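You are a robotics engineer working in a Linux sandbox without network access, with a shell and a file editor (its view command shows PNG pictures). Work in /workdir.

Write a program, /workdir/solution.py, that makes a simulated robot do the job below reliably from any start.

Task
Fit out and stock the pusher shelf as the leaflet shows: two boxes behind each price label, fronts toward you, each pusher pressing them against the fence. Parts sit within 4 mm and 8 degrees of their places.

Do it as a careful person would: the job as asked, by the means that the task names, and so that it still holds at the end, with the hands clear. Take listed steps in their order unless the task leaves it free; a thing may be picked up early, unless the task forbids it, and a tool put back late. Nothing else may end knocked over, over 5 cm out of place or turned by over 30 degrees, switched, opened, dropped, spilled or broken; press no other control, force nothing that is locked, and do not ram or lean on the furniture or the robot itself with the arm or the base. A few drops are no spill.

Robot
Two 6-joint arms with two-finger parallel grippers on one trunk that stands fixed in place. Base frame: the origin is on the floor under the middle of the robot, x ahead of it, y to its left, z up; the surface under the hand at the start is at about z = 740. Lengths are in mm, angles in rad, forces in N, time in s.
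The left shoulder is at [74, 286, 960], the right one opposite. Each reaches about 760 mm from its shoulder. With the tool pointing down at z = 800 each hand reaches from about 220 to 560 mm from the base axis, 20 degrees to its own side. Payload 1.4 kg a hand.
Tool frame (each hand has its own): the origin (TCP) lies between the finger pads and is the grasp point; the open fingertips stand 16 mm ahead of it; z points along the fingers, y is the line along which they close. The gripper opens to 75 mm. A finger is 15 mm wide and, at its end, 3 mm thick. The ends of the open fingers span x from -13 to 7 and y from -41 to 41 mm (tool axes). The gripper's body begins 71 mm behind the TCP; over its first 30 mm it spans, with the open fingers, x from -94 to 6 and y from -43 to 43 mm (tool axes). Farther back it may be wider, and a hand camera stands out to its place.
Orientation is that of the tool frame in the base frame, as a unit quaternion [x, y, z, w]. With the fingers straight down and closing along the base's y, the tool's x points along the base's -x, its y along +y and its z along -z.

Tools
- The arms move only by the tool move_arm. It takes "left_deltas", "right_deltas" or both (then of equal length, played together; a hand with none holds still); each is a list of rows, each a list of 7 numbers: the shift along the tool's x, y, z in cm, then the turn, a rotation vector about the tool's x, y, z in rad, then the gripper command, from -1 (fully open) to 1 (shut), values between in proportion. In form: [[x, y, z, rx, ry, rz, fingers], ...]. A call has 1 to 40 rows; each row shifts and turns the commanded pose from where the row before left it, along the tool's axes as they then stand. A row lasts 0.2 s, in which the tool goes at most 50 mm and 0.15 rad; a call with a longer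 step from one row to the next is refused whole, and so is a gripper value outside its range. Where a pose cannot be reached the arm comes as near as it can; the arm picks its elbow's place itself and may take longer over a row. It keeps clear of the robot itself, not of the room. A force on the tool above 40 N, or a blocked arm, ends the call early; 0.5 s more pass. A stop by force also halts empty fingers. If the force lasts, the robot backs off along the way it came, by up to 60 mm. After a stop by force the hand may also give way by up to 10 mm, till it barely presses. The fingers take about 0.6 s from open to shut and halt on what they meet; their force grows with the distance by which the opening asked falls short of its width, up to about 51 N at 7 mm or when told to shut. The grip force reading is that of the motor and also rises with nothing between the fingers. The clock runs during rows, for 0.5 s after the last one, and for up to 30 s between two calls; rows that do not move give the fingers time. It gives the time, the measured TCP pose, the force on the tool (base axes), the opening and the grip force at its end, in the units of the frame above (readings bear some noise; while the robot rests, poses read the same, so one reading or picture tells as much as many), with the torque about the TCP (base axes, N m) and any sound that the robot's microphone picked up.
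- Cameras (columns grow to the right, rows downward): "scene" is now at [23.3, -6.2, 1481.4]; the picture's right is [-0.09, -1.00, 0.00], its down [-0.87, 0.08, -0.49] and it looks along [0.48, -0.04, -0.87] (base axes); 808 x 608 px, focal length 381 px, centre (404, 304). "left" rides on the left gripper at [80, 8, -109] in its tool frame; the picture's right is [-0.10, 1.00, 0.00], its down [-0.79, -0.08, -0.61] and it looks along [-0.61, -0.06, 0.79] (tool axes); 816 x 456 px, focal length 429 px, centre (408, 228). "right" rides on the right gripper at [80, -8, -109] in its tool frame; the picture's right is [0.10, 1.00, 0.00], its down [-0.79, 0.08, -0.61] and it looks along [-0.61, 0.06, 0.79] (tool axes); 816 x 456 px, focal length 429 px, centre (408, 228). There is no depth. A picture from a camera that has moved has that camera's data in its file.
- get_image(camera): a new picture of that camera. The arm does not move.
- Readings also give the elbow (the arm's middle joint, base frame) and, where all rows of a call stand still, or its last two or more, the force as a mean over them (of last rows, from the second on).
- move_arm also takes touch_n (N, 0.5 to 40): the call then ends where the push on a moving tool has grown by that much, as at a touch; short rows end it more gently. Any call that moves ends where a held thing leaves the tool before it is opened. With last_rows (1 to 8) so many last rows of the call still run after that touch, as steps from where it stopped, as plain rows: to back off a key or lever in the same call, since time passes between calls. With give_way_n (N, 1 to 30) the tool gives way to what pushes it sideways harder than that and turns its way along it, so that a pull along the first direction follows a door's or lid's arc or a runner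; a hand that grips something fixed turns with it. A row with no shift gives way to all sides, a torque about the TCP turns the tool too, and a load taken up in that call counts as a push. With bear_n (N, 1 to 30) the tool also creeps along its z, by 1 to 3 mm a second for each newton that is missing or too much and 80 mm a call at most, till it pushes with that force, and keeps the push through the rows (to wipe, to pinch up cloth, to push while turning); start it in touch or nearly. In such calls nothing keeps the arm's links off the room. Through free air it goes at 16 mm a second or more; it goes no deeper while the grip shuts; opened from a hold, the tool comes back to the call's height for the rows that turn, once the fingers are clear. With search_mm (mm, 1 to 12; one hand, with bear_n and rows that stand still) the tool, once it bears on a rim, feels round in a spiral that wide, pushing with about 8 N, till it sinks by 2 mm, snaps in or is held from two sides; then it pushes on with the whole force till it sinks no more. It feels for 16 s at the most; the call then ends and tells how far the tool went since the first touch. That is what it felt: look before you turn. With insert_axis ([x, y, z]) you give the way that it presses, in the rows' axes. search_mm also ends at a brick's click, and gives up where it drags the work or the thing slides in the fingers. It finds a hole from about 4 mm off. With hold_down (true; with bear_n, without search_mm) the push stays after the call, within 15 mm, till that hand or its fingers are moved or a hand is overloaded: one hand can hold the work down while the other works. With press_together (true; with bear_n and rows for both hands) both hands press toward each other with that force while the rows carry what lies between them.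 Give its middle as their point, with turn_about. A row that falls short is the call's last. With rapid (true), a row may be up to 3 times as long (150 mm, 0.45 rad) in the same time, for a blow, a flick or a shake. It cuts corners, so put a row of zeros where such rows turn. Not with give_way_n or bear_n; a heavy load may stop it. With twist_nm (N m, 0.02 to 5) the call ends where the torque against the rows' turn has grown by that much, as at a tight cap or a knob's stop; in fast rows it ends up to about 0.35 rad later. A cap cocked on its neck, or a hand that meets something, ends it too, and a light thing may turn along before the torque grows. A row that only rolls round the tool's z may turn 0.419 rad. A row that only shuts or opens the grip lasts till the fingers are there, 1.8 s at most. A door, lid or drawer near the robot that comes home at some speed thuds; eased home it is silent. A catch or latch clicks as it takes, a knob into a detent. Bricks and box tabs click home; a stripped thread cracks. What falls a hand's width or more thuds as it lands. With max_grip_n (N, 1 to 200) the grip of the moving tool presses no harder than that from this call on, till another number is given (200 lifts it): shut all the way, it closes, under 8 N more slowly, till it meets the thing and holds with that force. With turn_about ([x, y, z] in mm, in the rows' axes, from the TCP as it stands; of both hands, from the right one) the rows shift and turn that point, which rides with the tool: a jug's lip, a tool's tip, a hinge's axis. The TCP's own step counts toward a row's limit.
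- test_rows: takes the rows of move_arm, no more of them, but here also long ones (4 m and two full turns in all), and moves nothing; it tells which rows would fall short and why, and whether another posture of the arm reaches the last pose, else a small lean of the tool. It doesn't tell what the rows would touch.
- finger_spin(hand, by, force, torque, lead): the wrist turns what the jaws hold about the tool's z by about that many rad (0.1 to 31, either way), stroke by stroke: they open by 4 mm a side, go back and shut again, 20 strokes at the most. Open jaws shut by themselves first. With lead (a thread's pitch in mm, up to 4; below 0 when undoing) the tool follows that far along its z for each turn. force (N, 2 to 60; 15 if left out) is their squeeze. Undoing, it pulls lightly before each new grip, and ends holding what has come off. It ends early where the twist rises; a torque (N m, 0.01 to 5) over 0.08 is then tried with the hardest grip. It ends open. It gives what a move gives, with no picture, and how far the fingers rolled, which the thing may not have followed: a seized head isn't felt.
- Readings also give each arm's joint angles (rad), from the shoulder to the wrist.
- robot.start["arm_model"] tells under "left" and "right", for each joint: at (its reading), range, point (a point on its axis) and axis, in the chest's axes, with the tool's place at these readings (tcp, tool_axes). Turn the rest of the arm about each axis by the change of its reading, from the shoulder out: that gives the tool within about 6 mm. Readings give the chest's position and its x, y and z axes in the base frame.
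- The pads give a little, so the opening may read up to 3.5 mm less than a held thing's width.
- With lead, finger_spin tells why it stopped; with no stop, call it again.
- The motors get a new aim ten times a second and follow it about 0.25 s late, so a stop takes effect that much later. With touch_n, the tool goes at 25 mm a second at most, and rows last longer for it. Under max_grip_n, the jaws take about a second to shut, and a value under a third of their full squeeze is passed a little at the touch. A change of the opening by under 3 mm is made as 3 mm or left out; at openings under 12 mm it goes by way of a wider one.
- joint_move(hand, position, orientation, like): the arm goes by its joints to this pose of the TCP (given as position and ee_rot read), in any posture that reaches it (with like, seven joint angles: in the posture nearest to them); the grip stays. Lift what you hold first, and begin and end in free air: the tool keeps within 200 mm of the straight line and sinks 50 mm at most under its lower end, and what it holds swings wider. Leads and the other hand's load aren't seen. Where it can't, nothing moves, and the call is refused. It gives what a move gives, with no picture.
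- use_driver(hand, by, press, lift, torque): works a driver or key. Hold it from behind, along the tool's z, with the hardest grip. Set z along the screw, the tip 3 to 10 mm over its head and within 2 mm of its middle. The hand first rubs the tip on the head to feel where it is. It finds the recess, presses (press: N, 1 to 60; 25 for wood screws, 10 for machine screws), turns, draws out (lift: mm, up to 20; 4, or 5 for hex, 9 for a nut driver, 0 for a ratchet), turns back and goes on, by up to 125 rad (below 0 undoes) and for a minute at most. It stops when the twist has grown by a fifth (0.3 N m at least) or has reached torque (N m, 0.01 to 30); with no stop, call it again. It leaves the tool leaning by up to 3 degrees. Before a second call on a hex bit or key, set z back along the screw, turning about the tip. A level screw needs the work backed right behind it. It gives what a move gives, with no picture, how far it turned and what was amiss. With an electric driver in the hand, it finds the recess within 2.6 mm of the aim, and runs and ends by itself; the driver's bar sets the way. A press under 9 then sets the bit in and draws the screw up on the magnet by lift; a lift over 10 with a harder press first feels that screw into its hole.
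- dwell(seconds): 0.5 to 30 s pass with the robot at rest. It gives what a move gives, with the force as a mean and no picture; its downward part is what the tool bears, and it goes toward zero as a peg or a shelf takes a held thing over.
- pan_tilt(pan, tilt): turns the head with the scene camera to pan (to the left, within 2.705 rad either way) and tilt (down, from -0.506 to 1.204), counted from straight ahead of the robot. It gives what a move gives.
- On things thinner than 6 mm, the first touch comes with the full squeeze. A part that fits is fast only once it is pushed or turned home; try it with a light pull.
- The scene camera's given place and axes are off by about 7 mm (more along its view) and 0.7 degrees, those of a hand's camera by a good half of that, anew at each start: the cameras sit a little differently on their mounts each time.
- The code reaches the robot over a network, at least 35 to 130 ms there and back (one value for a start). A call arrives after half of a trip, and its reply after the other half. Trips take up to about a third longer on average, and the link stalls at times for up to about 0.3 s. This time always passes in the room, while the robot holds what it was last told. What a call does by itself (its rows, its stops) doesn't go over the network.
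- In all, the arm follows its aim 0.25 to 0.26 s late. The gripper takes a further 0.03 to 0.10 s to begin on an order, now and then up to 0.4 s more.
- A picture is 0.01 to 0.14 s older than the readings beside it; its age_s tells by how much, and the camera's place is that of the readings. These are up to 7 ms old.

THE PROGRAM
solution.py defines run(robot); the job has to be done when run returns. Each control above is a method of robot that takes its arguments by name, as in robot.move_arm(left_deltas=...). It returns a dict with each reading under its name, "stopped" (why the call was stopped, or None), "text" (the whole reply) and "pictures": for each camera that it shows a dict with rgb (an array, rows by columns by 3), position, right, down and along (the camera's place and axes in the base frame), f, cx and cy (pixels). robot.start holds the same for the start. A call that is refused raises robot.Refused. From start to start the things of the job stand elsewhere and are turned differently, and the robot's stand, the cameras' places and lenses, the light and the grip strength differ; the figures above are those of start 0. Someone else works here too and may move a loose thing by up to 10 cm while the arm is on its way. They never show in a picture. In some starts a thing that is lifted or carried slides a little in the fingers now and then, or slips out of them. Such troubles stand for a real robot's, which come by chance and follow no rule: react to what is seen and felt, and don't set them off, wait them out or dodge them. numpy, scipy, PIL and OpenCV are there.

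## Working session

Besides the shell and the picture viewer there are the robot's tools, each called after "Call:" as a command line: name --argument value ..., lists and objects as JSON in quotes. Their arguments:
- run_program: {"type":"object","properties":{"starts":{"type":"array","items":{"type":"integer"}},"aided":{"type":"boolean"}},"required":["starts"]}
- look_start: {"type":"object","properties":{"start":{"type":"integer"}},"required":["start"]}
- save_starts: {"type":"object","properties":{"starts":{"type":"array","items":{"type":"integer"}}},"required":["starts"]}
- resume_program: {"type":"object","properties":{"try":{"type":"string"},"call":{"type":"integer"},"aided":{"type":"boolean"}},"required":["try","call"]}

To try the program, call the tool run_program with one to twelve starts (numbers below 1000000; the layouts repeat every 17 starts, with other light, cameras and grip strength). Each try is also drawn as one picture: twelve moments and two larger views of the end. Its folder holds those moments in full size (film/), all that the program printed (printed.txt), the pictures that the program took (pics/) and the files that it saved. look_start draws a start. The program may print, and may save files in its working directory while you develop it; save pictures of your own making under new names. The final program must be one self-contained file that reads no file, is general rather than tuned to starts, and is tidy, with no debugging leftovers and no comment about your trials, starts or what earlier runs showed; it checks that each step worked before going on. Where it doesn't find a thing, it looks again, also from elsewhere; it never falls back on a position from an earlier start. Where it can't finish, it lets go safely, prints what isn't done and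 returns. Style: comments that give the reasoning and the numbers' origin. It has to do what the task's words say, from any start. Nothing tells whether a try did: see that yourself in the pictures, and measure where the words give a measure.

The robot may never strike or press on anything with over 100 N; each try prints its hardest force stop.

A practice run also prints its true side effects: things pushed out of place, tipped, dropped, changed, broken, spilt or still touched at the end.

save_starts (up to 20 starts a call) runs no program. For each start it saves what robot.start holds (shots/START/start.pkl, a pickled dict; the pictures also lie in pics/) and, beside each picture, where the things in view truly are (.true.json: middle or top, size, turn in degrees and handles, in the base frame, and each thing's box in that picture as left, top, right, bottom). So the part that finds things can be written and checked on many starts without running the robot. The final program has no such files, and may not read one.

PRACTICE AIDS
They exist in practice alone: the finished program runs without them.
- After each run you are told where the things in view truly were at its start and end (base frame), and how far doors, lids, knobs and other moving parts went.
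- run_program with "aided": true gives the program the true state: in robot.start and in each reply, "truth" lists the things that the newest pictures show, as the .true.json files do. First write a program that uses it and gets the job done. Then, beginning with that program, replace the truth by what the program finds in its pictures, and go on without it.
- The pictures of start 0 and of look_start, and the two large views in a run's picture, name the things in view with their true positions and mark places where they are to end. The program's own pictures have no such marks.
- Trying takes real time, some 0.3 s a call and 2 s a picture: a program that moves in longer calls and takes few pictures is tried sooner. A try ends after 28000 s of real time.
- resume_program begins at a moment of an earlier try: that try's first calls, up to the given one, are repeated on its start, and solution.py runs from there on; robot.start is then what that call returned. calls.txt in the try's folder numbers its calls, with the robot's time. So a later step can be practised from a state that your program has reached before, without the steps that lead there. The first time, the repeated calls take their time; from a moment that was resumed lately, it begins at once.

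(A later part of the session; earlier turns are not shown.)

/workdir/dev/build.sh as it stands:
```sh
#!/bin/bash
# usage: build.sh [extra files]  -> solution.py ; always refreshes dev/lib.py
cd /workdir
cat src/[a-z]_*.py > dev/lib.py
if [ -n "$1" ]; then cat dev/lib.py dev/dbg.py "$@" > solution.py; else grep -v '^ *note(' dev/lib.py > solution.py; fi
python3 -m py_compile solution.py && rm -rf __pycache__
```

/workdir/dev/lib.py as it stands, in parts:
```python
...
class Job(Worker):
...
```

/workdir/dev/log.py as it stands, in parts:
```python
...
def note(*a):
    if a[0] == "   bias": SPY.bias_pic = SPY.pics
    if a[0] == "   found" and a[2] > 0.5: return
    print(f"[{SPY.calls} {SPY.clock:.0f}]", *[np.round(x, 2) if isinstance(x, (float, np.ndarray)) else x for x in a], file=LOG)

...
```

Call:
run_program --starts '[88,89,90,91,92,93,94,95,96,97,98,99]'

```text
start 88: the program ran to its end; ended at 1274 s after 885 calls; force stops 0; side effects: none; picture: runs/025_start88/film.png
truly, at the start (base frame, mm): shelf divider middle [545.0, -296.0, 773.0], turned -85.0 degrees; shelf divider middle [365.0, -318.0, 773.0], turned -98.0 degrees; shelf divider middle [412.0, -394.0, 773.0], turned -86.0 degrees; shelf divider middle [379.0, -481.0, 773.0], turned -80.0 degrees; front fence middle [351.0, -8.0, 763.0], turned -89.0 degrees; rose soap box middle [329.0, 241.0, 781.0], turned -94.0 degrees; rose soap box middle [525.0, 220.0, 781.0], turned -95.0 degrees; tea soap box middle [418.0, 240.0, 781.0], turned -114.0 degrees; tea soap box middle [657.0, 222.0, 781.0], turned -121.0 degrees; plaster box middle [411.0, 422.0, 785.0], turned -75.0 degrees; plaster box middle [530.0, 347.0, 785.0], turned 21.0 degrees; price strip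 middle [268.0, 162.0, 755.0], turned 90.0 degrees; right pusher middle [456.0, -176.0, 788.0], slid to -0.0 (shut 0.0, open 135.0); middle pusher middle [456.0, -76.0, 788.0], slid to -0.0 (shut 0.0, open 135.0); left pusher middle [456.0, 50.0, 788.0], slid to -0.0 (shut 0.0, open 135.0)
truly, at the end (base frame, mm): shelf divider middle [530.0, -13.0, 783.0], turned -90.0 degrees; shelf divider middle [530.0, -213.0, 783.0], turned -90.0 degrees; shelf divider middle [530.0, -139.0, 783.0], turned -90.0 degrees; shelf divider middle [530.0, 113.0, 783.0], turned -90.0 degrees; front fence middle [436.0, -50.0, 773.0], turned -90.0 degrees; rose soap box middle [459.0, 48.0, 803.0], turned -90.0 degrees; rose soap box middle [502.0, 49.0, 803.0], turned -90.0 degrees; tea soap box middle [459.0, -78.0, 803.0], turned -90.0 degrees; tea soap box middle [501.0, -75.0, 803.0], turned -90.0 degrees; plaster box middle [458.0, -179.0, 807.0], turned -90.0 degrees; plaster box middle [498.0, -173.0, 807.0], turned -90.0 degrees; price strip middle [415.0, -50.0, 765.0], turned -90.0 degrees
truly, parts that move: right pusher slides from 0 (shut) to 135 (open) mm: -0 at the start, -0 to 134.9 on the way, 72.4 at the end; middle pusher slides from 0 (shut) to 135 (open) mm: -0 at the start, -0 to 135 on the way, 76.5 at the end; left pusher slides from 0 (shut) to 135 (open) mm: -0 at the start, -0 to 135 on the way, 76.5 at the end
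The shelf is fitted out and stocked.

start 89: the program ran to its end; ended at 1221 s after 822 calls; force stops 0; side effects: none; picture: runs/025_start89/film.png
truly, at the start (base frame, mm): shelf divider middle [497.0, -237.0, 773.0], turned -86.0 degrees; shelf divider middle [379.0, -295.0, 773.0], turned -85.0 degrees; shelf divider middle [375.0, -359.0, 773.0], turned -76.0 degrees; shelf divider middle [570.0, -402.0, 773.0], turned -102.0 degrees; front fence middle [356.0, -29.0, 763.0], turned -86.0 degrees; rose soap box middle [310.0, 300.0, 781.0], turned -89.0 degrees; rose soap box middle [507.0, 259.0, 781.0], turned -97.0 degrees; tea soap box middle [429.0, 261.0, 781.0], turned -77.0 degrees; tea soap box middle [601.0, 355.0, 781.0], turned -77.0 degrees; plaster box middle [436.0, 406.0, 785.0], turned -96.0 degrees; plaster box middle [518.0, 384.0, 785.0], turned -62.0 degrees; price strip middle [288.0, 6.0, 755.0], turned -94.0 degrees; left pusher middle [456.0, 100.0, 788.0], slid to -0.0 (shut 0.0, open 135.0); right pusher middle [456.0, -126.0, 788.0], slid to -0.0 (shut 0.0, open 135.0); middle pusher middle [456.0, -26.0, 788.0], slid to -0.0 (shut 0.0, open 135.0)
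truly, at the end (base frame, mm): shelf divider middle [530.0, 37.0, 783.0], turned -90.0 degrees; shelf divider middle [529.0, -163.0, 783.0], turned -90.0 degrees; shelf divider middle [530.0, 163.0, 783.0], turned 90.0 degrees; shelf divider middle [530.0, -89.0, 783.0], turned -90.0 degrees; front fence middle [436.0, -1.0, 773.0], turned -90.0 degrees; rose soap box middle [502.0, 97.0, 803.0], turned -90.0 degrees; rose soap box middle [459.0, 100.0, 803.0], turned -90.0 degrees; tea soap box middle [459.0, -26.0, 803.0], turned -90.0 degrees; tea soap box middle [501.0, -27.0, 803.0], turned -90.0 degrees; plaster box middle [498.0, -126.0, 807.0], turned -90.0 degrees; plaster box middle [458.0, -127.0, 807.0], turned -90.0 degrees; price strip middle [415.0, -1.0, 765.0], turned -90.0 degrees
truly, parts that move: left pusher slides from 0 (shut) to 135 (open) mm: -0 at the start, -0 to 134.9 on the way, 76.5 at the end; right pusher slides from 0 (shut) to 135 (open) mm: -0 at the start, -0 to 135 on the way, 72.4 at the end; middle pusher slides from 0 (shut) to 135 (open) mm: -0 at the start, -0 to 135 on the way, 76.5 at the end
The shelf is fitted out and stocked.

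start 90: the program ran to its end; ended at 1015 s after 577 calls; force stops 0; side effects: none; picture: runs/025_start90/film.png
truly, at the start (base frame, mm): shelf divider middle [566.0, -184.0, 773.0], turned -104.0 degrees; shelf divider middle [432.0, -254.0, 773.0], turned -97.0 degrees; shelf divider middle [526.0, -300.0, 773.0], turned -90.0 degrees; shelf divider middle [605.0, -410.0, 773.0], turned -96.0 degrees; front fence middle [384.0, -28.0, 763.0], turned -90.0 degrees; rose soap box middle [367.0, 363.0, 781.0], turned -85.0 degrees; rose soap box middle [559.0, 319.0, 781.0], turned 91.0 degrees; tea soap box middle [448.0, 318.0, 781.0], turned -93.0 degrees; tea soap box middle [670.0, 322.0, 781.0], turned -82.0 degrees; plaster box middle [437.0, 506.0, 785.0], turned -78.0 degrees; plaster box middle [631.0, 444.0, 785.0], turned -91.0 degrees; price strip middle [323.0, 117.0, 755.0], turned 84.0 degrees; right pusher middle [506.0, -76.0, 788.0], slid to -0.0 (shut 0.0, open 135.0); left pusher middle [506.0, 150.0, 788.0], slid to -0.0 (shut 0.0, open 135.0); middle pusher middle [506.0, 24.0, 788.0], slid to -0.0 (shut 0.0, open 135.0)
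truly, at the end (base frame, mm): shelf divider middle [580.0, -113.0, 783.0], turned -90.0 degrees; shelf divider middle [580.0, 213.0, 783.0], turned 90.0 degrees; shelf divider middle [580.0, -39.0, 783.0], turned -90.0 degrees; shelf divider middle [580.0, 87.0, 783.0], turned -90.0 degrees; front fence middle [487.0, 50.0, 773.0], turned -90.0 degrees; rose soap box middle [367.0, 363.0, 781.0], turned -85.0 degrees; rose soap box middle [559.0, 319.0, 781.0], turned 91.0 degrees; tea soap box middle [448.0, 318.0, 781.0], turned -93.0 degrees; tea soap box middle [670.0, 322.0, 781.0], turned -82.0 degrees; plaster box middle [437.0, 506.0, 785.0], turned -78.0 degrees; plaster box middle [631.0, 444.0, 785.0], turned -91.0 degrees
truly, parts that move: right pusher slides from 0 (shut) to 135 (open) mm: -0 at the start, -0 to -0 on the way, -0 at the end; left pusher slides from 0 (shut) to 135 (open) mm: -0 at the start, -0 to -0 on the way, -0 at the end; middle pusher slides from 0 (shut) to 135 (open) mm: -0 at the start, -0 to 0.7 on the way, -0 at the end
price strip: the strip has slipped out of the fingers
looking round: not found standing on the table: strip
looking round: not found standing on the table: strip
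looking round: not found standing on the table: strip
Not done: price strip, lock the rose pusher, lock the tea pusher, lock the plaster pusher, front tea box, front plaster box, front rose box, back tea box, back plaster box, back rose box, release the rose pusher, release the tea pusher, release the plaster pusher

start 91: the program did not end by itself; ended at 874 s after 592 calls; force stops 0; side effects: pt tea is still touched; picture: runs/025_start91/film.png
truly, at the start (base frame, mm): shelf divider middle [426.0, -339.0, 773.0], turned -88.0 degrees; shelf divider middle [415.0, -406.0, 773.0], turned -91.0 degrees; shelf divider middle [501.0, -449.0, 773.0], turned -89.0 degrees; shelf divider middle [408.0, -548.0, 773.0], turned -101.0 degrees; front fence middle [371.0, -85.0, 763.0], turned -95.0 degrees; rose soap box middle [356.0, 204.0, 781.0], turned -90.0 degrees; rose soap box middle [491.0, 166.0, 781.0], turned -94.0 degrees; tea soap box middle [428.0, 206.0, 781.0], turned -90.0 degrees; tea soap box middle [596.0, 205.0, 781.0], turned 68.0 degrees; plaster box middle [435.0, 356.0, 785.0], turned -76.0 degrees; plaster box middle [621.0, 337.0, 785.0], turned -100.0 degrees; price strip middle [327.0, -62.0, 755.0], turned -90.0 degrees; middle pusher middle [456.0, -126.0, 788.0], slid to -0.0 (shut 0.0, open 135.0); right pusher middle [456.0, -226.0, 788.0], slid to -0.0 (shut 0.0, open 135.0); left pusher middle [456.0, 0.0, 788.0], slid to -0.0 (shut 0.0, open 135.0)
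truly, at the end (base frame, mm): shelf divider middle [529.0, -263.0, 783.0], turned -90.0 degrees; shelf divider middle [530.0, -189.0, 783.0], turned -90.0 degrees; shelf divider middle [530.0, 63.0, 783.0], turned -90.0 degrees; shelf divider middle [530.0, -63.0, 783.0], turned -90.0 degrees; front fence middle [437.0, -101.0, 773.0], turned -90.0 degrees; rose soap box middle [356.0, 204.0, 781.0], turned -90.0 degrees; rose soap box middle [463.0, 0.0, 803.0], turned -89.0 degrees; tea soap box middle [470.0, -124.0, 803.0], turned -90.0 degrees; tea soap box middle [533.0, -127.0, 871.0], turned -90.0 degrees; plaster box middle [462.0, -226.0, 807.0], turned -90.0 degrees; plaster box middle [621.0, 337.0, 785.0], turned -100.0 degrees; price strip middle [415.0, -100.0, 765.0], turned -90.0 degrees; middle pusher middle [590.0, -126.0, 788.0], slid to 134.6 (shut 0.0, open 135.0); right pusher middle [590.0, -226.0, 788.0], slid to 134.5 (shut 0.0, open 135.0); left pusher middle [590.0, 0.0, 788.0], slid to 134.5 (shut 0.0, open 135.0); leaflet middle [762.0, -232.0, 873.0], turned -104.0 degrees
truly, parts that move: middle pusher slides from 0 (shut) to 135 (open) mm: -0 at the start, -0 to 135 on the way, 134.6 at the end; right pusher slides from 0 (shut) to 135 (open) mm: -0 at the start, -0 to 134.9 on the way, 134.5 at the end; left pusher slides from 0 (shut) to 135 (open) mm: -0 at the start, -0 to 135 on the way, 134.5 at the end

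start 92: the program ran to its end; ended at 1345 s after 865 calls; force stops 0; side effects: none; picture: runs/025_start92/film.png
truly, at the start (base frame, mm): shelf divider middle [576.0, -231.0, 773.0], turned -79.0 degrees; shelf divider middle [571.0, -309.0, 773.0], turned -94.0 degrees; shelf divider middle [472.0, -359.0, 773.0], turned -92.0 degrees; shelf divider middle [530.0, -443.0, 773.0], turned -66.0 degrees; front fence middle [426.0, -33.0, 763.0], turned -92.0 degrees; rose soap box middle [359.0, 276.0, 781.0], turned -76.0 degrees; rose soap box middle [536.0, 297.0, 781.0], turned -83.0 degrees; tea soap box middle [445.0, 286.0, 781.0], turned -80.0 degrees; tea soap box middle [709.0, 312.0, 781.0], turned -117.0 degrees; plaster box middle [399.0, 421.0, 785.0], turned -89.0 degrees; plaster box middle [579.0, 429.0, 785.0], turned -95.0 degrees; price strip middle [337.0, -26.0, 755.0], turned 87.0 degrees; right pusher middle [506.0, -126.0, 788.0], slid to -0.0 (shut 0.0, open 135.0); middle pusher middle [506.0, -26.0, 788.0], slid to -0.0 (shut 0.0, open 135.0); left pusher middle [506.0, 100.0, 788.0], slid to -0.0 (shut 0.0, open 135.0)
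truly, at the end (base frame, mm): shelf divider middle [579.0, -163.0, 783.0], turned -90.0 degrees; shelf divider middle [579.0, -89.0, 783.0], turned -90.0 degrees; shelf divider middle [580.0, 163.0, 783.0], turned 90.0 degrees; shelf divider middle [580.0, 37.0, 783.0], turned -90.0 degrees; front fence middle [486.0, 0.0, 773.0], turned -90.0 degrees; rose soap box middle [509.0, 99.0, 803.0], turned -90.0 degrees; rose soap box middle [552.0, 99.0, 803.0], turned -90.0 degrees; tea soap box middle [509.0, -27.0, 803.0], turned -90.0 degrees; tea soap box middle [552.0, -28.0, 803.0], turned -90.0 degrees; plaster box middle [508.0, -128.0, 807.0], turned -90.0 degrees; plaster box middle [548.0, -125.0, 807.0], turned -90.0 degrees; price strip middle [465.0, 0.0, 765.0], turned -90.0 degrees
truly, parts that move: right pusher slides from 0 (shut) to 135 (open) mm: -0 at the start, -0 to 134.8 on the way, 72.4 at the end; middle pusher slides from 0 (shut) to 135 (open) mm: -0 at the start, -0 to 134.8 on the way, 76.5 at the end; left pusher slides from 0 (shut) to 135 (open) mm: -0 at the start, -0 to 135 on the way, 76.5 at the end
The shelf is fitted out and stocked.

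start 93: the program ran to its end; ended at 1160 s after 781 calls; force stops 0; side effects: none; picture: runs/025_start93/film.png
truly, at the start (base frame, mm): shelf divider middle [410.0, -288.0, 773.0], turned -76.0 degrees; shelf divider middle [415.0, -355.0, 773.0], turned -83.0 degrees; shelf divider middle [385.0, -421.0, 773.0], turned -95.0 degrees; shelf divider middle [524.0, -506.0, 773.0], turned -95.0 degrees; front fence middle [311.0, -70.0, 763.0], turned -95.0 degrees; rose soap box middle [269.0, 175.0, 781.0], turned 18.0 degrees; rose soap box middle [439.0, 220.0, 781.0], turned -82.0 degrees; tea soap box middle [370.0, 235.0, 781.0], turned -88.0 degrees; tea soap box middle [552.0, 225.0, 781.0], turned 29.0 degrees; plaster box middle [297.0, 292.0, 785.0], turned -67.0 degrees; plaster box middle [531.0, 331.0, 785.0], turned 66.0 degrees; price strip middle [263.0, -75.0, 755.0], turned -92.0 degrees; left pusher middle [406.0, 50.0, 788.0], slid to -0.0 (shut 0.0, open 135.0); middle pusher middle [406.0, -76.0, 788.0], slid to -0.0 (shut 0.0, open 135.0); right pusher middle [406.0, -176.0, 788.0], slid to -0.0 (shut 0.0, open 135.0)
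truly, at the end (base frame, mm): shelf divider middle [480.0, -213.0, 783.0], turned -90.0 degrees; shelf divider middle [480.0, -13.0, 783.0], turned -90.0 degrees; shelf divider middle [480.0, -139.0, 783.0], turned -90.0 degrees; shelf divider middle [480.0, 113.0, 783.0], turned -90.0 degrees; front fence middle [386.0, -51.0, 773.0], turned -90.0 degrees; rose soap box middle [409.0, 52.0, 803.0], turned -90.0 degrees; rose soap box middle [452.0, 49.0, 803.0], turned -90.0 degrees; tea soap box middle [451.0, -78.0, 803.0], turned -90.0 degrees; tea soap box middle [409.0, -78.0, 803.0], turned -90.0 degrees; plaster box middle [448.0, -175.0, 807.0], turned -90.0 degrees; plaster box middle [408.0, -176.0, 807.0], turned -90.0 degrees; price strip middle [365.0, -51.0, 765.0], turned -90.0 degrees
truly, parts that move: left pusher slides from 0 (shut) to 135 (open) mm: -0 at the start, -0 to 134.9 on the way, 76.5 at the end; middle pusher slides from 0 (shut) to 135 (open) mm: -0 at the start, -0 to 135 on the way, 76.5 at the end; right pusher slides from 0 (shut) to 135 (open) mm: -0 at the start, -0 to 135 on the way, 72.4 at the end
back rose box: the rose is not where it was
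The shelf is fitted out and stocked.

start 94: the program ran to its end; ended at 1345 s after 905 calls; force stops 0; side effects: none; picture: runs/025_start94/film.png
truly, at the start (base frame, mm): shelf divider middle [435.0, -228.0, 773.0], turned -98.0 degrees; shelf divider middle [441.0, -289.0, 773.0], turned -91.0 degrees; shelf divider middle [342.0, -354.0, 773.0], turned -99.0 degrees; shelf divider middle [450.0, -465.0, 773.0], turned -122.0 degrees; front fence middle [316.0, -29.0, 763.0], turned -90.0 degrees; rose soap box middle [271.0, 301.0, 781.0], turned -94.0 degrees; rose soap box middle [443.0, 293.0, 781.0], turned 120.0 degrees; tea soap box middle [346.0, 292.0, 781.0], turned 94.0 degrees; tea soap box middle [600.0, 311.0, 781.0], turned -75.0 degrees; plaster box middle [290.0, 445.0, 785.0], turned -90.0 degrees; plaster box middle [571.0, 448.0, 785.0], turned -55.0 degrees; price strip middle [239.0, -61.0, 755.0], turned 86.0 degrees; right pusher middle [406.0, -126.0, 788.0], slid to -0.0 (shut 0.0, open 135.0); middle pusher middle [406.0, -26.0, 788.0], slid to -0.0 (shut 0.0, open 135.0); left pusher middle [406.0, 100.0, 788.0], slid to -0.0 (shut 0.0, open 135.0)
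truly, at the end (base frame, mm): shelf divider middle [479.0, -163.0, 783.0], turned -90.0 degrees; shelf divider middle [480.0, -89.0, 783.0], turned -90.0 degrees; shelf divider middle [480.0, 163.0, 783.0], turned 90.0 degrees; shelf divider middle [480.0, 37.0, 783.0], turned -90.0 degrees; front fence middle [386.0, 0.0, 773.0], turned -90.0 degrees; rose soap box middle [410.0, 103.0, 803.0], turned -90.0 degrees; rose soap box middle [452.0, 98.0, 803.0], turned -90.0 degrees; tea soap box middle [409.0, -25.0, 803.0], turned -90.0 degrees; tea soap box middle [452.0, -26.0, 803.0], turned -90.0 degrees; plaster box middle [448.0, -126.0, 807.0], turned -90.0 degrees; plaster box middle [408.0, -125.0, 807.0], turned -90.0 degrees; price strip middle [365.0, 0.0, 765.0], turned -90.0 degrees
truly, parts that move: right pusher slides from 0 (shut) to 135 (open) mm: -0 at the start, -0 to 135 on the way, 72.4 at the end; middle pusher slides from 0 (shut) to 135 (open) mm: -0 at the start, -0 to 135 on the way, 76.5 at the end; left pusher slides from 0 (shut) to 135 (open) mm: -0 at the start, -0 to 135 on the way, 76.5 at the end
front plaster box: the plaster has swung round in the fingers
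front plaster box: the plaster has swung round in the fingers
The shelf is fitted out and stocked.

start 95: the program ran to its end; ended at 1313 s after 867 calls; force stops 0; side effects: none; picture: runs/025_start95/film.png
truly, at the start (base frame, mm): shelf divider middle [469.0, -314.0, 773.0], turned -94.0 degrees; shelf divider middle [527.0, -397.0, 773.0], turned -72.0 degrees; shelf divider middle [494.0, -476.0, 773.0], turned -88.0 degrees; shelf divider middle [559.0, -563.0, 773.0], turned -70.0 degrees; front fence middle [406.0, -99.0, 763.0], turned -82.0 degrees; rose soap box middle [378.0, 149.0, 781.0], turned -106.0 degrees; rose soap box middle [552.0, 197.0, 781.0], turned -80.0 degrees; tea soap box middle [469.0, 182.0, 781.0], turned -94.0 degrees; tea soap box middle [651.0, 233.0, 781.0], turned 94.0 degrees; plaster box middle [469.0, 351.0, 785.0], turned 169.0 degrees; plaster box middle [562.0, 340.0, 785.0], turned -98.0 degrees; price strip middle [325.0, -217.0, 755.0], turned 88.0 degrees; right pusher middle [506.0, -226.0, 788.0], slid to -0.0 (shut 0.0, open 135.0); middle pusher middle [506.0, -126.0, 788.0], slid to -0.0 (shut 0.0, open 135.0); left pusher middle [506.0, 0.0, 788.0], slid to -0.0 (shut 0.0, open 135.0)
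truly, at the end (base frame, mm): shelf divider middle [579.0, -189.0, 783.0], turned -90.0 degrees; shelf divider middle [580.0, 63.0, 783.0], turned -90.0 degrees; shelf divider middle [580.0, -64.0, 783.0], turned -90.0 degrees; shelf divider middle [579.0, -263.0, 783.0], turned -90.0 degrees; front fence middle [486.0, -100.0, 773.0], turned -90.0 degrees; rose soap box middle [509.0, -3.0, 803.0], turned -90.0 degrees; rose soap box middle [552.0, 2.0, 803.0], turned -90.0 degrees; tea soap box middle [509.0, -127.0, 803.0], turned -90.0 degrees; tea soap box middle [551.0, -128.0, 803.0], turned -90.0 degrees; plaster box middle [508.0, -228.0, 807.0], turned -90.0 degrees; plaster box middle [548.0, -227.0, 807.0], turned -90.0 degrees; price strip middle [465.0, -100.0, 765.0], turned -90.0 degrees
truly, parts that move: right pusher slides from 0 (shut) to 135 (open) mm: -0 at the start, -0 to 134.9 on the way, 72.4 at the end; middle pusher slides from 0 (shut) to 135 (open) mm: -0 at the start, -0 to 135 on the way, 76.5 at the end; left pusher slides from 0 (shut) to 135 (open) mm: -0 at the start, -0 to 135 on the way, 76.5 at the end
front tea box: the tea is not where it was
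The shelf is fitted out and stocked.

start 96: the program ran to its end; ended at 1648 s after 1153 calls; force stops 2, the hardest at 40 N; side effects: none; picture: runs/025_start96/film.png
truly, at the start (base frame, mm): shelf divider middle [460.0, -208.0, 773.0], turned -92.0 degrees; shelf divider middle [495.0, -247.0, 773.0], turned -93.0 degrees; shelf divider middle [451.0, -305.0, 773.0], turned -102.0 degrees; shelf divider middle [505.0, -381.0, 773.0], turned -99.0 degrees; front fence middle [407.0, 22.0, 763.0], turned -85.0 degrees; rose soap box middle [364.0, 312.0, 781.0], turned -105.0 degrees; rose soap box middle [548.0, 319.0, 781.0], turned -96.0 degrees; tea soap box middle [455.0, 322.0, 781.0], turned -75.0 degrees; tea soap box middle [668.0, 318.0, 781.0], turned -13.0 degrees; plaster box middle [365.0, 475.0, 785.0], turned -60.0 degrees; plaster box middle [534.0, 455.0, 785.0], turned -63.0 degrees; price strip middle [332.0, 39.0, 755.0], turned -91.0 degrees; left pusher middle [506.0, 150.0, 788.0], slid to -0.0 (shut 0.0, open 135.0); right pusher middle [506.0, -76.0, 788.0], slid to -0.0 (shut 0.0, open 135.0); middle pusher middle [506.0, 24.0, 788.0], slid to -0.0 (shut 0.0, open 135.0)
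truly, at the end (base frame, mm): shelf divider middle [580.0, -113.0, 783.0], turned -90.0 degrees; shelf divider middle [580.0, 87.0, 783.0], turned 90.0 degrees; shelf divider middle [580.0, 213.0, 783.0], turned 90.0 degrees; shelf divider middle [580.0, -39.0, 783.0], turned -90.0 degrees; front fence middle [486.0, 50.0, 773.0], turned -90.0 degrees; rose soap box middle [552.0, 152.0, 803.0], turned -90.0 degrees; rose soap box middle [509.0, 150.0, 803.0], turned -90.0 degrees; tea soap box middle [552.0, 25.0, 803.0], turned -90.0 degrees; tea soap box middle [509.0, 26.0, 803.0], turned -90.0 degrees; plaster box middle [609.0, -75.0, 807.0], turned -90.0 degrees; plaster box middle [529.0, -78.0, 807.0], turned -91.0 degrees; price strip middle [465.0, 49.0, 765.0], turned -90.0 degrees
truly, parts that move: left pusher slides from 0 (shut) to 135 (open) mm: -0 at the start, -0 to 135 on the way, 76.5 at the end; right pusher slides from 0 (shut) to 135 (open) mm: -0 at the start, -0 to 135 on the way, 134.5 at the end; middle pusher slides from 0 (shut) to 135 (open) mm: -0 at the start, -0 to 135 on the way, 76.5 at the end
front tea box: the tea has slipped out of the fingers
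back tea box: stopped in row 1 (left hand): the force on the tool passed its limit at 40 N (the readings are from after the stop); the commanded pose is now the measured one
back tea box: the tea has slipped out of the fingers
back rose box: the fingers missed
release the tea pusher: stopped in row 1 (left hand): the force on the tool passed its limit at 40 N (the readings are from after the stop); the commanded pose is now the measured one
release the tea pusher: the boxes have not moved up to the fence
release the tea pusher: the boxes have not moved up to the fence
release the plaster pusher: the pusher is out of reach
release the plaster pusher: the pusher is out of reach
release the plaster pusher: the pusher is out of reach
release the plaster pusher: the pusher is out of reach
release the plaster pusher: the pusher is out of reach
release the tea pusher: the boxes have not moved up to the fence
release the tea pusher: the boxes have not moved up to the fence
release the plaster pusher: the pusher is out of reach
release the plaster pusher: the pusher is out of reach
release the plaster pusher: the pusher is out of reach
release the plaster pusher: the pusher is out of reach
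release the plaster pusher: the pusher is out of reach
release the plaster pusher: the pusher is out of reach
release the plaster pusher: the pusher is out of reach
Not done: release the plaster pusher

start 97: the program ran to its end; ended at 1195 s after 800 calls; force stops 0; side effects: none; picture: runs/025_start97/film.png
truly, at the start (base frame, mm): shelf divider middle [379.0, -240.0, 773.0], turned -78.0 degrees; shelf divider middle [392.0, -305.0, 773.0], turned -83.0 degrees; shelf divider middle [460.0, -363.0, 773.0], turned -88.0 degrees; shelf divider middle [344.0, -434.0, 773.0], turned -76.0 degrees; front fence middle [319.0, 3.0, 763.0], turned -90.0 degrees; rose soap box middle [262.0, 284.0, 781.0], turned -72.0 degrees; rose soap box middle [444.0, 269.0, 781.0], turned -84.0 degrees; tea soap box middle [368.0, 297.0, 781.0], turned -97.0 degrees; tea soap box middle [560.0, 371.0, 781.0], turned 115.0 degrees; plaster box middle [295.0, 451.0, 785.0], turned -110.0 degrees; plaster box middle [394.0, 449.0, 785.0], turned 26.0 degrees; price strip middle [260.0, 17.0, 755.0], turned 79.0 degrees; right pusher middle [406.0, -126.0, 788.0], slid to -0.0 (shut 0.0, open 135.0); middle pusher middle [406.0, -26.0, 788.0], slid to -0.0 (shut 0.0, open 135.0); left pusher middle [406.0, 100.0, 788.0], slid to -0.0 (shut 0.0, open 135.0)
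truly, at the end (base frame, mm): shelf divider middle [480.0, -163.0, 783.0], turned -90.0 degrees; shelf divider middle [480.0, -89.0, 783.0], turned -90.0 degrees; shelf divider middle [480.0, 37.0, 783.0], turned -90.0 degrees; shelf divider middle [480.0, 163.0, 783.0], turned 90.0 degrees; front fence middle [386.0, 0.0, 773.0], turned -90.0 degrees; rose soap box middle [452.0, 98.0, 803.0], turned -90.0 degrees; rose soap box middle [409.0, 100.0, 803.0], turned -90.0 degrees; tea soap box middle [452.0, -24.0, 803.0], turned -90.0 degrees; tea soap box middle [410.0, -23.0, 803.0], turned -90.0 degrees; plaster box middle [448.0, -126.0, 807.0], turned -90.0 degrees; plaster box middle [408.0, -124.0, 807.0], turned -90.0 degrees; price strip middle [365.0, 0.0, 765.0], turned -90.0 degrees
truly, parts that move: right pusher slides from 0 (shut) to 135 (open) mm: -0 at the start, -0 to 135 on the way, 72.4 at the end; middle pusher slides from 0 (shut) to 135 (open) mm: -0 at the start, -0 to 135 on the way, 76.5 at the end; left pusher slides from 0 (shut) to 135 (open) mm: -0 at the start, -0 to 135 on the way, 76.5 at the end
The shelf is fitted out and stocked.

start 98: the program ran to its end; ended at 1220 s after 857 calls; force stops 0; side effects: none; picture: runs/025_start98/film.png
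truly, at the start (base frame, mm): shelf divider middle [423.0, -276.0, 773.0], turned -84.0 degrees; shelf divider middle [413.0, -325.0, 773.0], turned -92.0 degrees; shelf divider middle [421.0, -410.0, 773.0], turned -105.0 degrees; shelf divider middle [252.0, -491.0, 773.0], turned -92.0 degrees; front fence middle [265.0, -46.0, 763.0], turned -88.0 degrees; rose soap box middle [252.0, 217.0, 781.0], turned -92.0 degrees; rose soap box middle [384.0, 210.0, 781.0], turned -91.0 degrees; tea soap box middle [323.0, 230.0, 781.0], turned -92.0 degrees; tea soap box middle [498.0, 257.0, 781.0], turned 2.0 degrees; plaster box middle [210.0, 339.0, 785.0], turned -85.0 degrees; plaster box middle [282.0, 387.0, 785.0], turned -115.0 degrees; price strip middle [222.0, -129.0, 755.0], turned -88.0 degrees; right pusher middle [356.0, -176.0, 788.0], slid to -0.0 (shut 0.0, open 135.0); left pusher middle [356.0, 50.0, 788.0], slid to -0.0 (shut 0.0, open 135.0); middle pusher middle [356.0, -76.0, 788.0], slid to -0.0 (shut 0.0, open 135.0)
truly, at the end (base frame, mm): shelf divider middle [430.0, -213.0, 783.0], turned -90.0 degrees; shelf divider middle [430.0, -13.0, 783.0], turned -90.0 degrees; shelf divider middle [430.0, 113.0, 783.0], turned -90.0 degrees; shelf divider middle [430.0, -139.0, 783.0], turned -90.0 degrees; front fence middle [336.0, -51.0, 773.0], turned -90.0 degrees; rose soap box middle [359.0, 48.0, 803.0], turned -90.0 degrees; rose soap box middle [402.0, 49.0, 803.0], turned -90.0 degrees; tea soap box middle [402.0, -78.0, 803.0], turned -90.0 degrees; tea soap box middle [359.0, -77.0, 803.0], turned -90.0 degrees; plaster box middle [398.0, -177.0, 807.0], turned -90.0 degrees; plaster box middle [358.0, -177.0, 807.0], turned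 -90.0 degrees; price strip middle [315.0, -50.0, 765.0], turned -90.0 degrees
truly, parts that move: right pusher slides from 0 (shut) to 135 (open) mm: -0 at the start, -0 to 134.9 on the way, 72.4 at the end; left pusher slides from 0 (shut) to 135 (open) mm: -0 at the start, -0 to 135 on the way, 76.5 at the end; middle pusher slides from 0 (shut) to 135 (open) mm: -0 at the start, -0 to 135 on the way, 76.5 at the end
price strip: the strip has slipped out of the fingers
price strip: the strip has slipped out of the fingers
price strip: the strip has slipped out of the fingers
The shelf is fitted out and stocked.

start 99: the program ran to its end; ended at 1306 s after 894 calls; force stops 0; side effects: none; picture: runs/025_start99/film.png
truly, at the start (base frame, mm): shelf divider middle [436.0, -138.0, 773.0], turned -87.0 degrees; shelf divider middle [428.0, -197.0, 773.0], turned -76.0 degrees; shelf divider middle [395.0, -261.0, 773.0], turned -94.0 degrees; shelf divider middle [448.0, -340.0, 773.0], turned -114.0 degrees; front fence middle [367.0, 90.0, 763.0], turned -94.0 degrees; rose soap box middle [356.0, 361.0, 781.0], turned -95.0 degrees; rose soap box middle [497.0, 391.0, 781.0], turned -86.0 degrees; tea soap box middle [420.0, 367.0, 781.0], turned -90.0 degrees; tea soap box middle [663.0, 441.0, 781.0], turned 104.0 degrees; plaster box middle [420.0, 527.0, 785.0], turned 150.0 degrees; plaster box middle [519.0, 521.0, 785.0], turned -117.0 degrees; price strip middle [286.0, 44.0, 755.0], turned 91.0 degrees; right pusher middle [456.0, -26.0, 788.0], slid to -0.0 (shut 0.0, open 135.0); middle pusher middle [456.0, 74.0, 788.0], slid to -0.0 (shut 0.0, open 135.0); left pusher middle [456.0, 200.0, 788.0], slid to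 -0.0 (shut 0.0, open 135.0)
truly, at the end (base frame, mm): shelf divider middle [530.0, 263.0, 783.0], turned -90.0 degrees; shelf divider middle [530.0, -63.0, 783.0], turned -90.0 degrees; shelf divider middle [530.0, 137.0, 783.0], turned 90.0 degrees; shelf divider middle [530.0, 11.0, 783.0], turned -90.0 degrees; front fence middle [436.0, 100.0, 773.0], turned 90.0 degrees; rose soap box middle [502.0, 203.0, 803.0], turned -90.0 degrees; rose soap box middle [460.0, 199.0, 803.0], turned -90.0 degrees; tea soap box middle [459.0, 71.0, 803.0], turned -90.0 degrees; tea soap box middle [502.0, 74.0, 803.0], turned -90.0 degrees; plaster box middle [458.0, -24.0, 807.0], turned -90.0 degrees; plaster box middle [498.0, -24.0, 807.0], turned -90.0 degrees; price strip middle [415.0, 99.0, 765.0], turned -90.0 degrees
truly, parts that move: right pusher slides from 0 (shut) to 135 (open) mm: -0 at the start, -0 to 135 on the way, 72.4 at the end; middle pusher slides from 0 (shut) to 135 (open) mm: -0 at the start, -0 to 135 on the way, 76.5 at the end; left pusher slides from 0 (shut) to 135 (open) mm: -0 at the start, -0 to 135 on the way, 76.5 at the end
The shelf is fitted out and stocked.
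```

```bash
cd /workdir; cat runs/025_start91/printed.txt | tail -20; tail -5 runs/025_start91/calls.txt; ls -la runs/025_start91 | head -20; ls -la --time-style=full-iso runs/025_start9[0-2]/calls.txt runs/025_start91/pics | tail -5; ls runs/025_start90/film
```

```text
588 870.8 s move_arm
589 872.0 s move_arm
590 872.7 s move_arm
591 873.4 s move_arm
592 873.5 s get_image
total 1252
drwxr-xr-x   4 agent agent    4096 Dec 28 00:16 .
drwxr-xr-x 102 agent agent    4096 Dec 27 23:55 ..
-rw-r--r--   1 agent agent   12395 Jan  1  1970 calls.txt
drwxr-xr-x   2 agent agent    4096 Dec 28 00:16 film
-rw-r--r--   1 agent agent 1133725 Jan  1  1970 film.png
drwxr-xr-x   2 agent agent   12288 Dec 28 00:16 pics
-rw-r--r--   1 agent agent       0 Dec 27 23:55 printed.txt
-rw-r--r--   1 agent agent  104252 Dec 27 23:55 solution.py
-rw-r--r-- 1 agent agent 487355 1970-01-01 00:00:00.000000000 +0000 619_right.png
-rw-r--r-- 1 agent agent    195 1970-01-01 00:00:00.000000000 +0000 627_right.json
-rw-r--r-- 1 agent agent 488589 1970-01-01 00:00:00.000000000 +0000 627_right.png
-rw-r--r-- 1 agent agent    197 1970-01-01 00:00:00.000000000 +0000 635_right.json
-rw-r--r-- 1 agent agent 515507 1970-01-01 00:00:00.000000000 +0000 635_right.png
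00_0s.png
01_54s.png
02_107s.png
03_155s.png
04_222s.png
05_300s.png
06_397s.png
07_507s.png
08_671s.png
09_772s.png
10_875s.png
11_1015s.png
```

View /workdir/runs/025_start90/film.png

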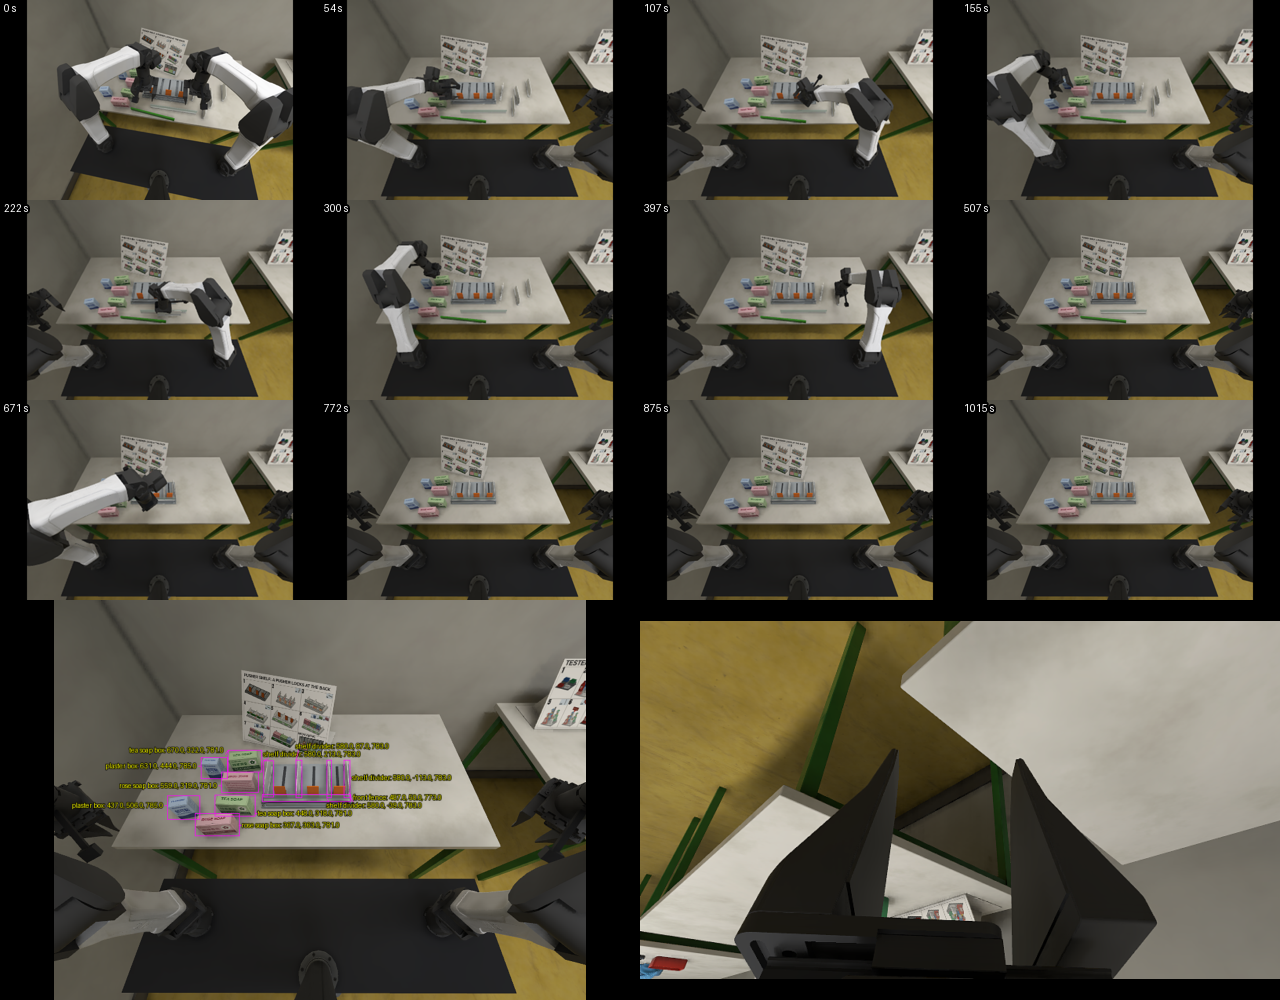

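```bash
cd /workdir; cat >> dev/log.py <<'EOF'

import faulthandler, resource
FAULT = open("fault.txt", "w"); faulthandler.enable(FAULT)
_survey3 = Job.survey
def survey3(self):
    note("   rss", resource.getrusage(resource.RUSAGE_SELF).ru_maxrss // 1024)
    return _survey3(self)
Job.survey = survey3
EOF
dev/build.sh dev/log.py; free -m; nproc; cat /sys/fs/cgroup/memory.max /sys/fs/cgroup/memory.events /sys/fs/cgroup/memory.peak 2>&1; df -h /workdir /tmp; du -sh runs; ulimit -a | head -20
```

```text
               total        used        free      shared  buff/cache   available
Mem:            3984         401        3390          13         437        3582
Swap:              0           0           0
2
cat: /sys/fs/cgroup/memory.max: No such file or directory
cat: /sys/fs/cgroup/memory.events: No such file or directory
cat: /sys/fs/cgroup/memory.peak: No such file or directory
Filesystem      Size  Used Avail Use% Mounted on
/dev/vda        252G  8.1G   74G  10% /
/dev/vda        252G  8.1G   74G  10% /
6.5G	runs
real-time non-blocking time  (microseconds, -R) unlimited
core file size              (blocks, -c) 0
data seg size               (kbytes, -d) unlimited
scheduling priority                 (-e) 0
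file size                   (blocks, -f) unlimited
pending signals                     (-i) 15873
max locked memory           (kbytes, -l) 8192
max memory size             (kbytes, -m) unlimited
open files                          (-n) 20000
pipe size                (512 bytes, -p) 8
POSIX message queues         (bytes, -q) 819200
real-time priority                  (-r) 0
stack size                  (kbytes, -s) 8192
cpu time                   (seconds, -t) unlimited
max user processes                  (-u) 15873
virtual memory              (kbytes, -v) unlimited
file locks                          (-x) unlimited
```

View /workdir/runs/025_start91/pics/635_right.png

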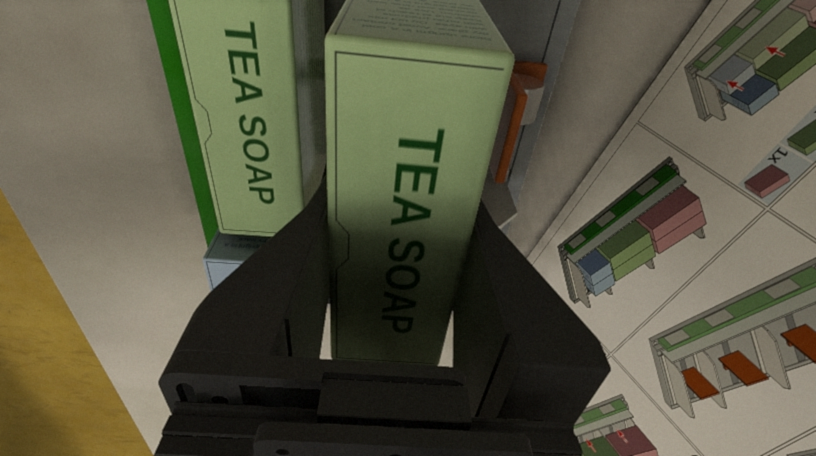

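```bash
dmesg 2>&1 | tail -12 | cut -c1-220; cd /workdir; ls -la --time-style=full-iso runs/025_start*/printed.txt | cut -c30-; ls -lad --time-style=full-iso runs/025_start* | cut -c30-
```

```text
bash: line 242: dmesg: command not found
 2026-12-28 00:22:01.692894389 +0000 runs/025_start88/printed.txt
 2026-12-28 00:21:42.823175933 +0000 runs/025_start89/printed.txt
 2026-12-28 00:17:30.744906557 +0000 runs/025_start90/printed.txt
 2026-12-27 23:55:20.960966276 +0000 runs/025_start91/printed.txt
 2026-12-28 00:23:24.788890657 +0000 runs/025_start92/printed.txt
 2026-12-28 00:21:02.124897064 +0000 runs/025_start93/printed.txt
 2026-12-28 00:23:01.204891716 +0000 runs/025_start94/printed.txt
 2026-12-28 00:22:01.192894411 +0000 runs/025_start95/printed.txt
 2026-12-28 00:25:55.268883899 +0000 runs/025_start96/printed.txt
 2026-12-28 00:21:41.048895316 +0000 runs/025_start97/printed.txt
 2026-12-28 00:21:02.048897067 +0000 runs/025_start98/printed.txt
 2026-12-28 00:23:28.024890512 +0000 runs/025_start99/printed.txt
 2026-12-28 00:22:15.856893753 +0000 runs/025_start88
 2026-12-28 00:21:59.048894508 +0000 runs/025_start89
 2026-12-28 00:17:50.240905681 +0000 runs/025_start90
 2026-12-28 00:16:52.792908261 +0000 runs/025_start91
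 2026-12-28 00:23:39.240890008 +0000 runs/025_start92
 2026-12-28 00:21:18.696896320 +0000 runs/025_start93
 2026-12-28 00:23:16.892891012 +0000 runs/025_start94
 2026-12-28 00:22:15.860893753 +0000 runs/025_start95
 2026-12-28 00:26:15.312882999 +0000 runs/025_start96
 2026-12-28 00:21:55.372894673 +0000 runs/025_start97
 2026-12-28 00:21:18.684896320 +0000 runs/025_start98
 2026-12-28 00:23:43.624889811 +0000 runs/025_start99
```

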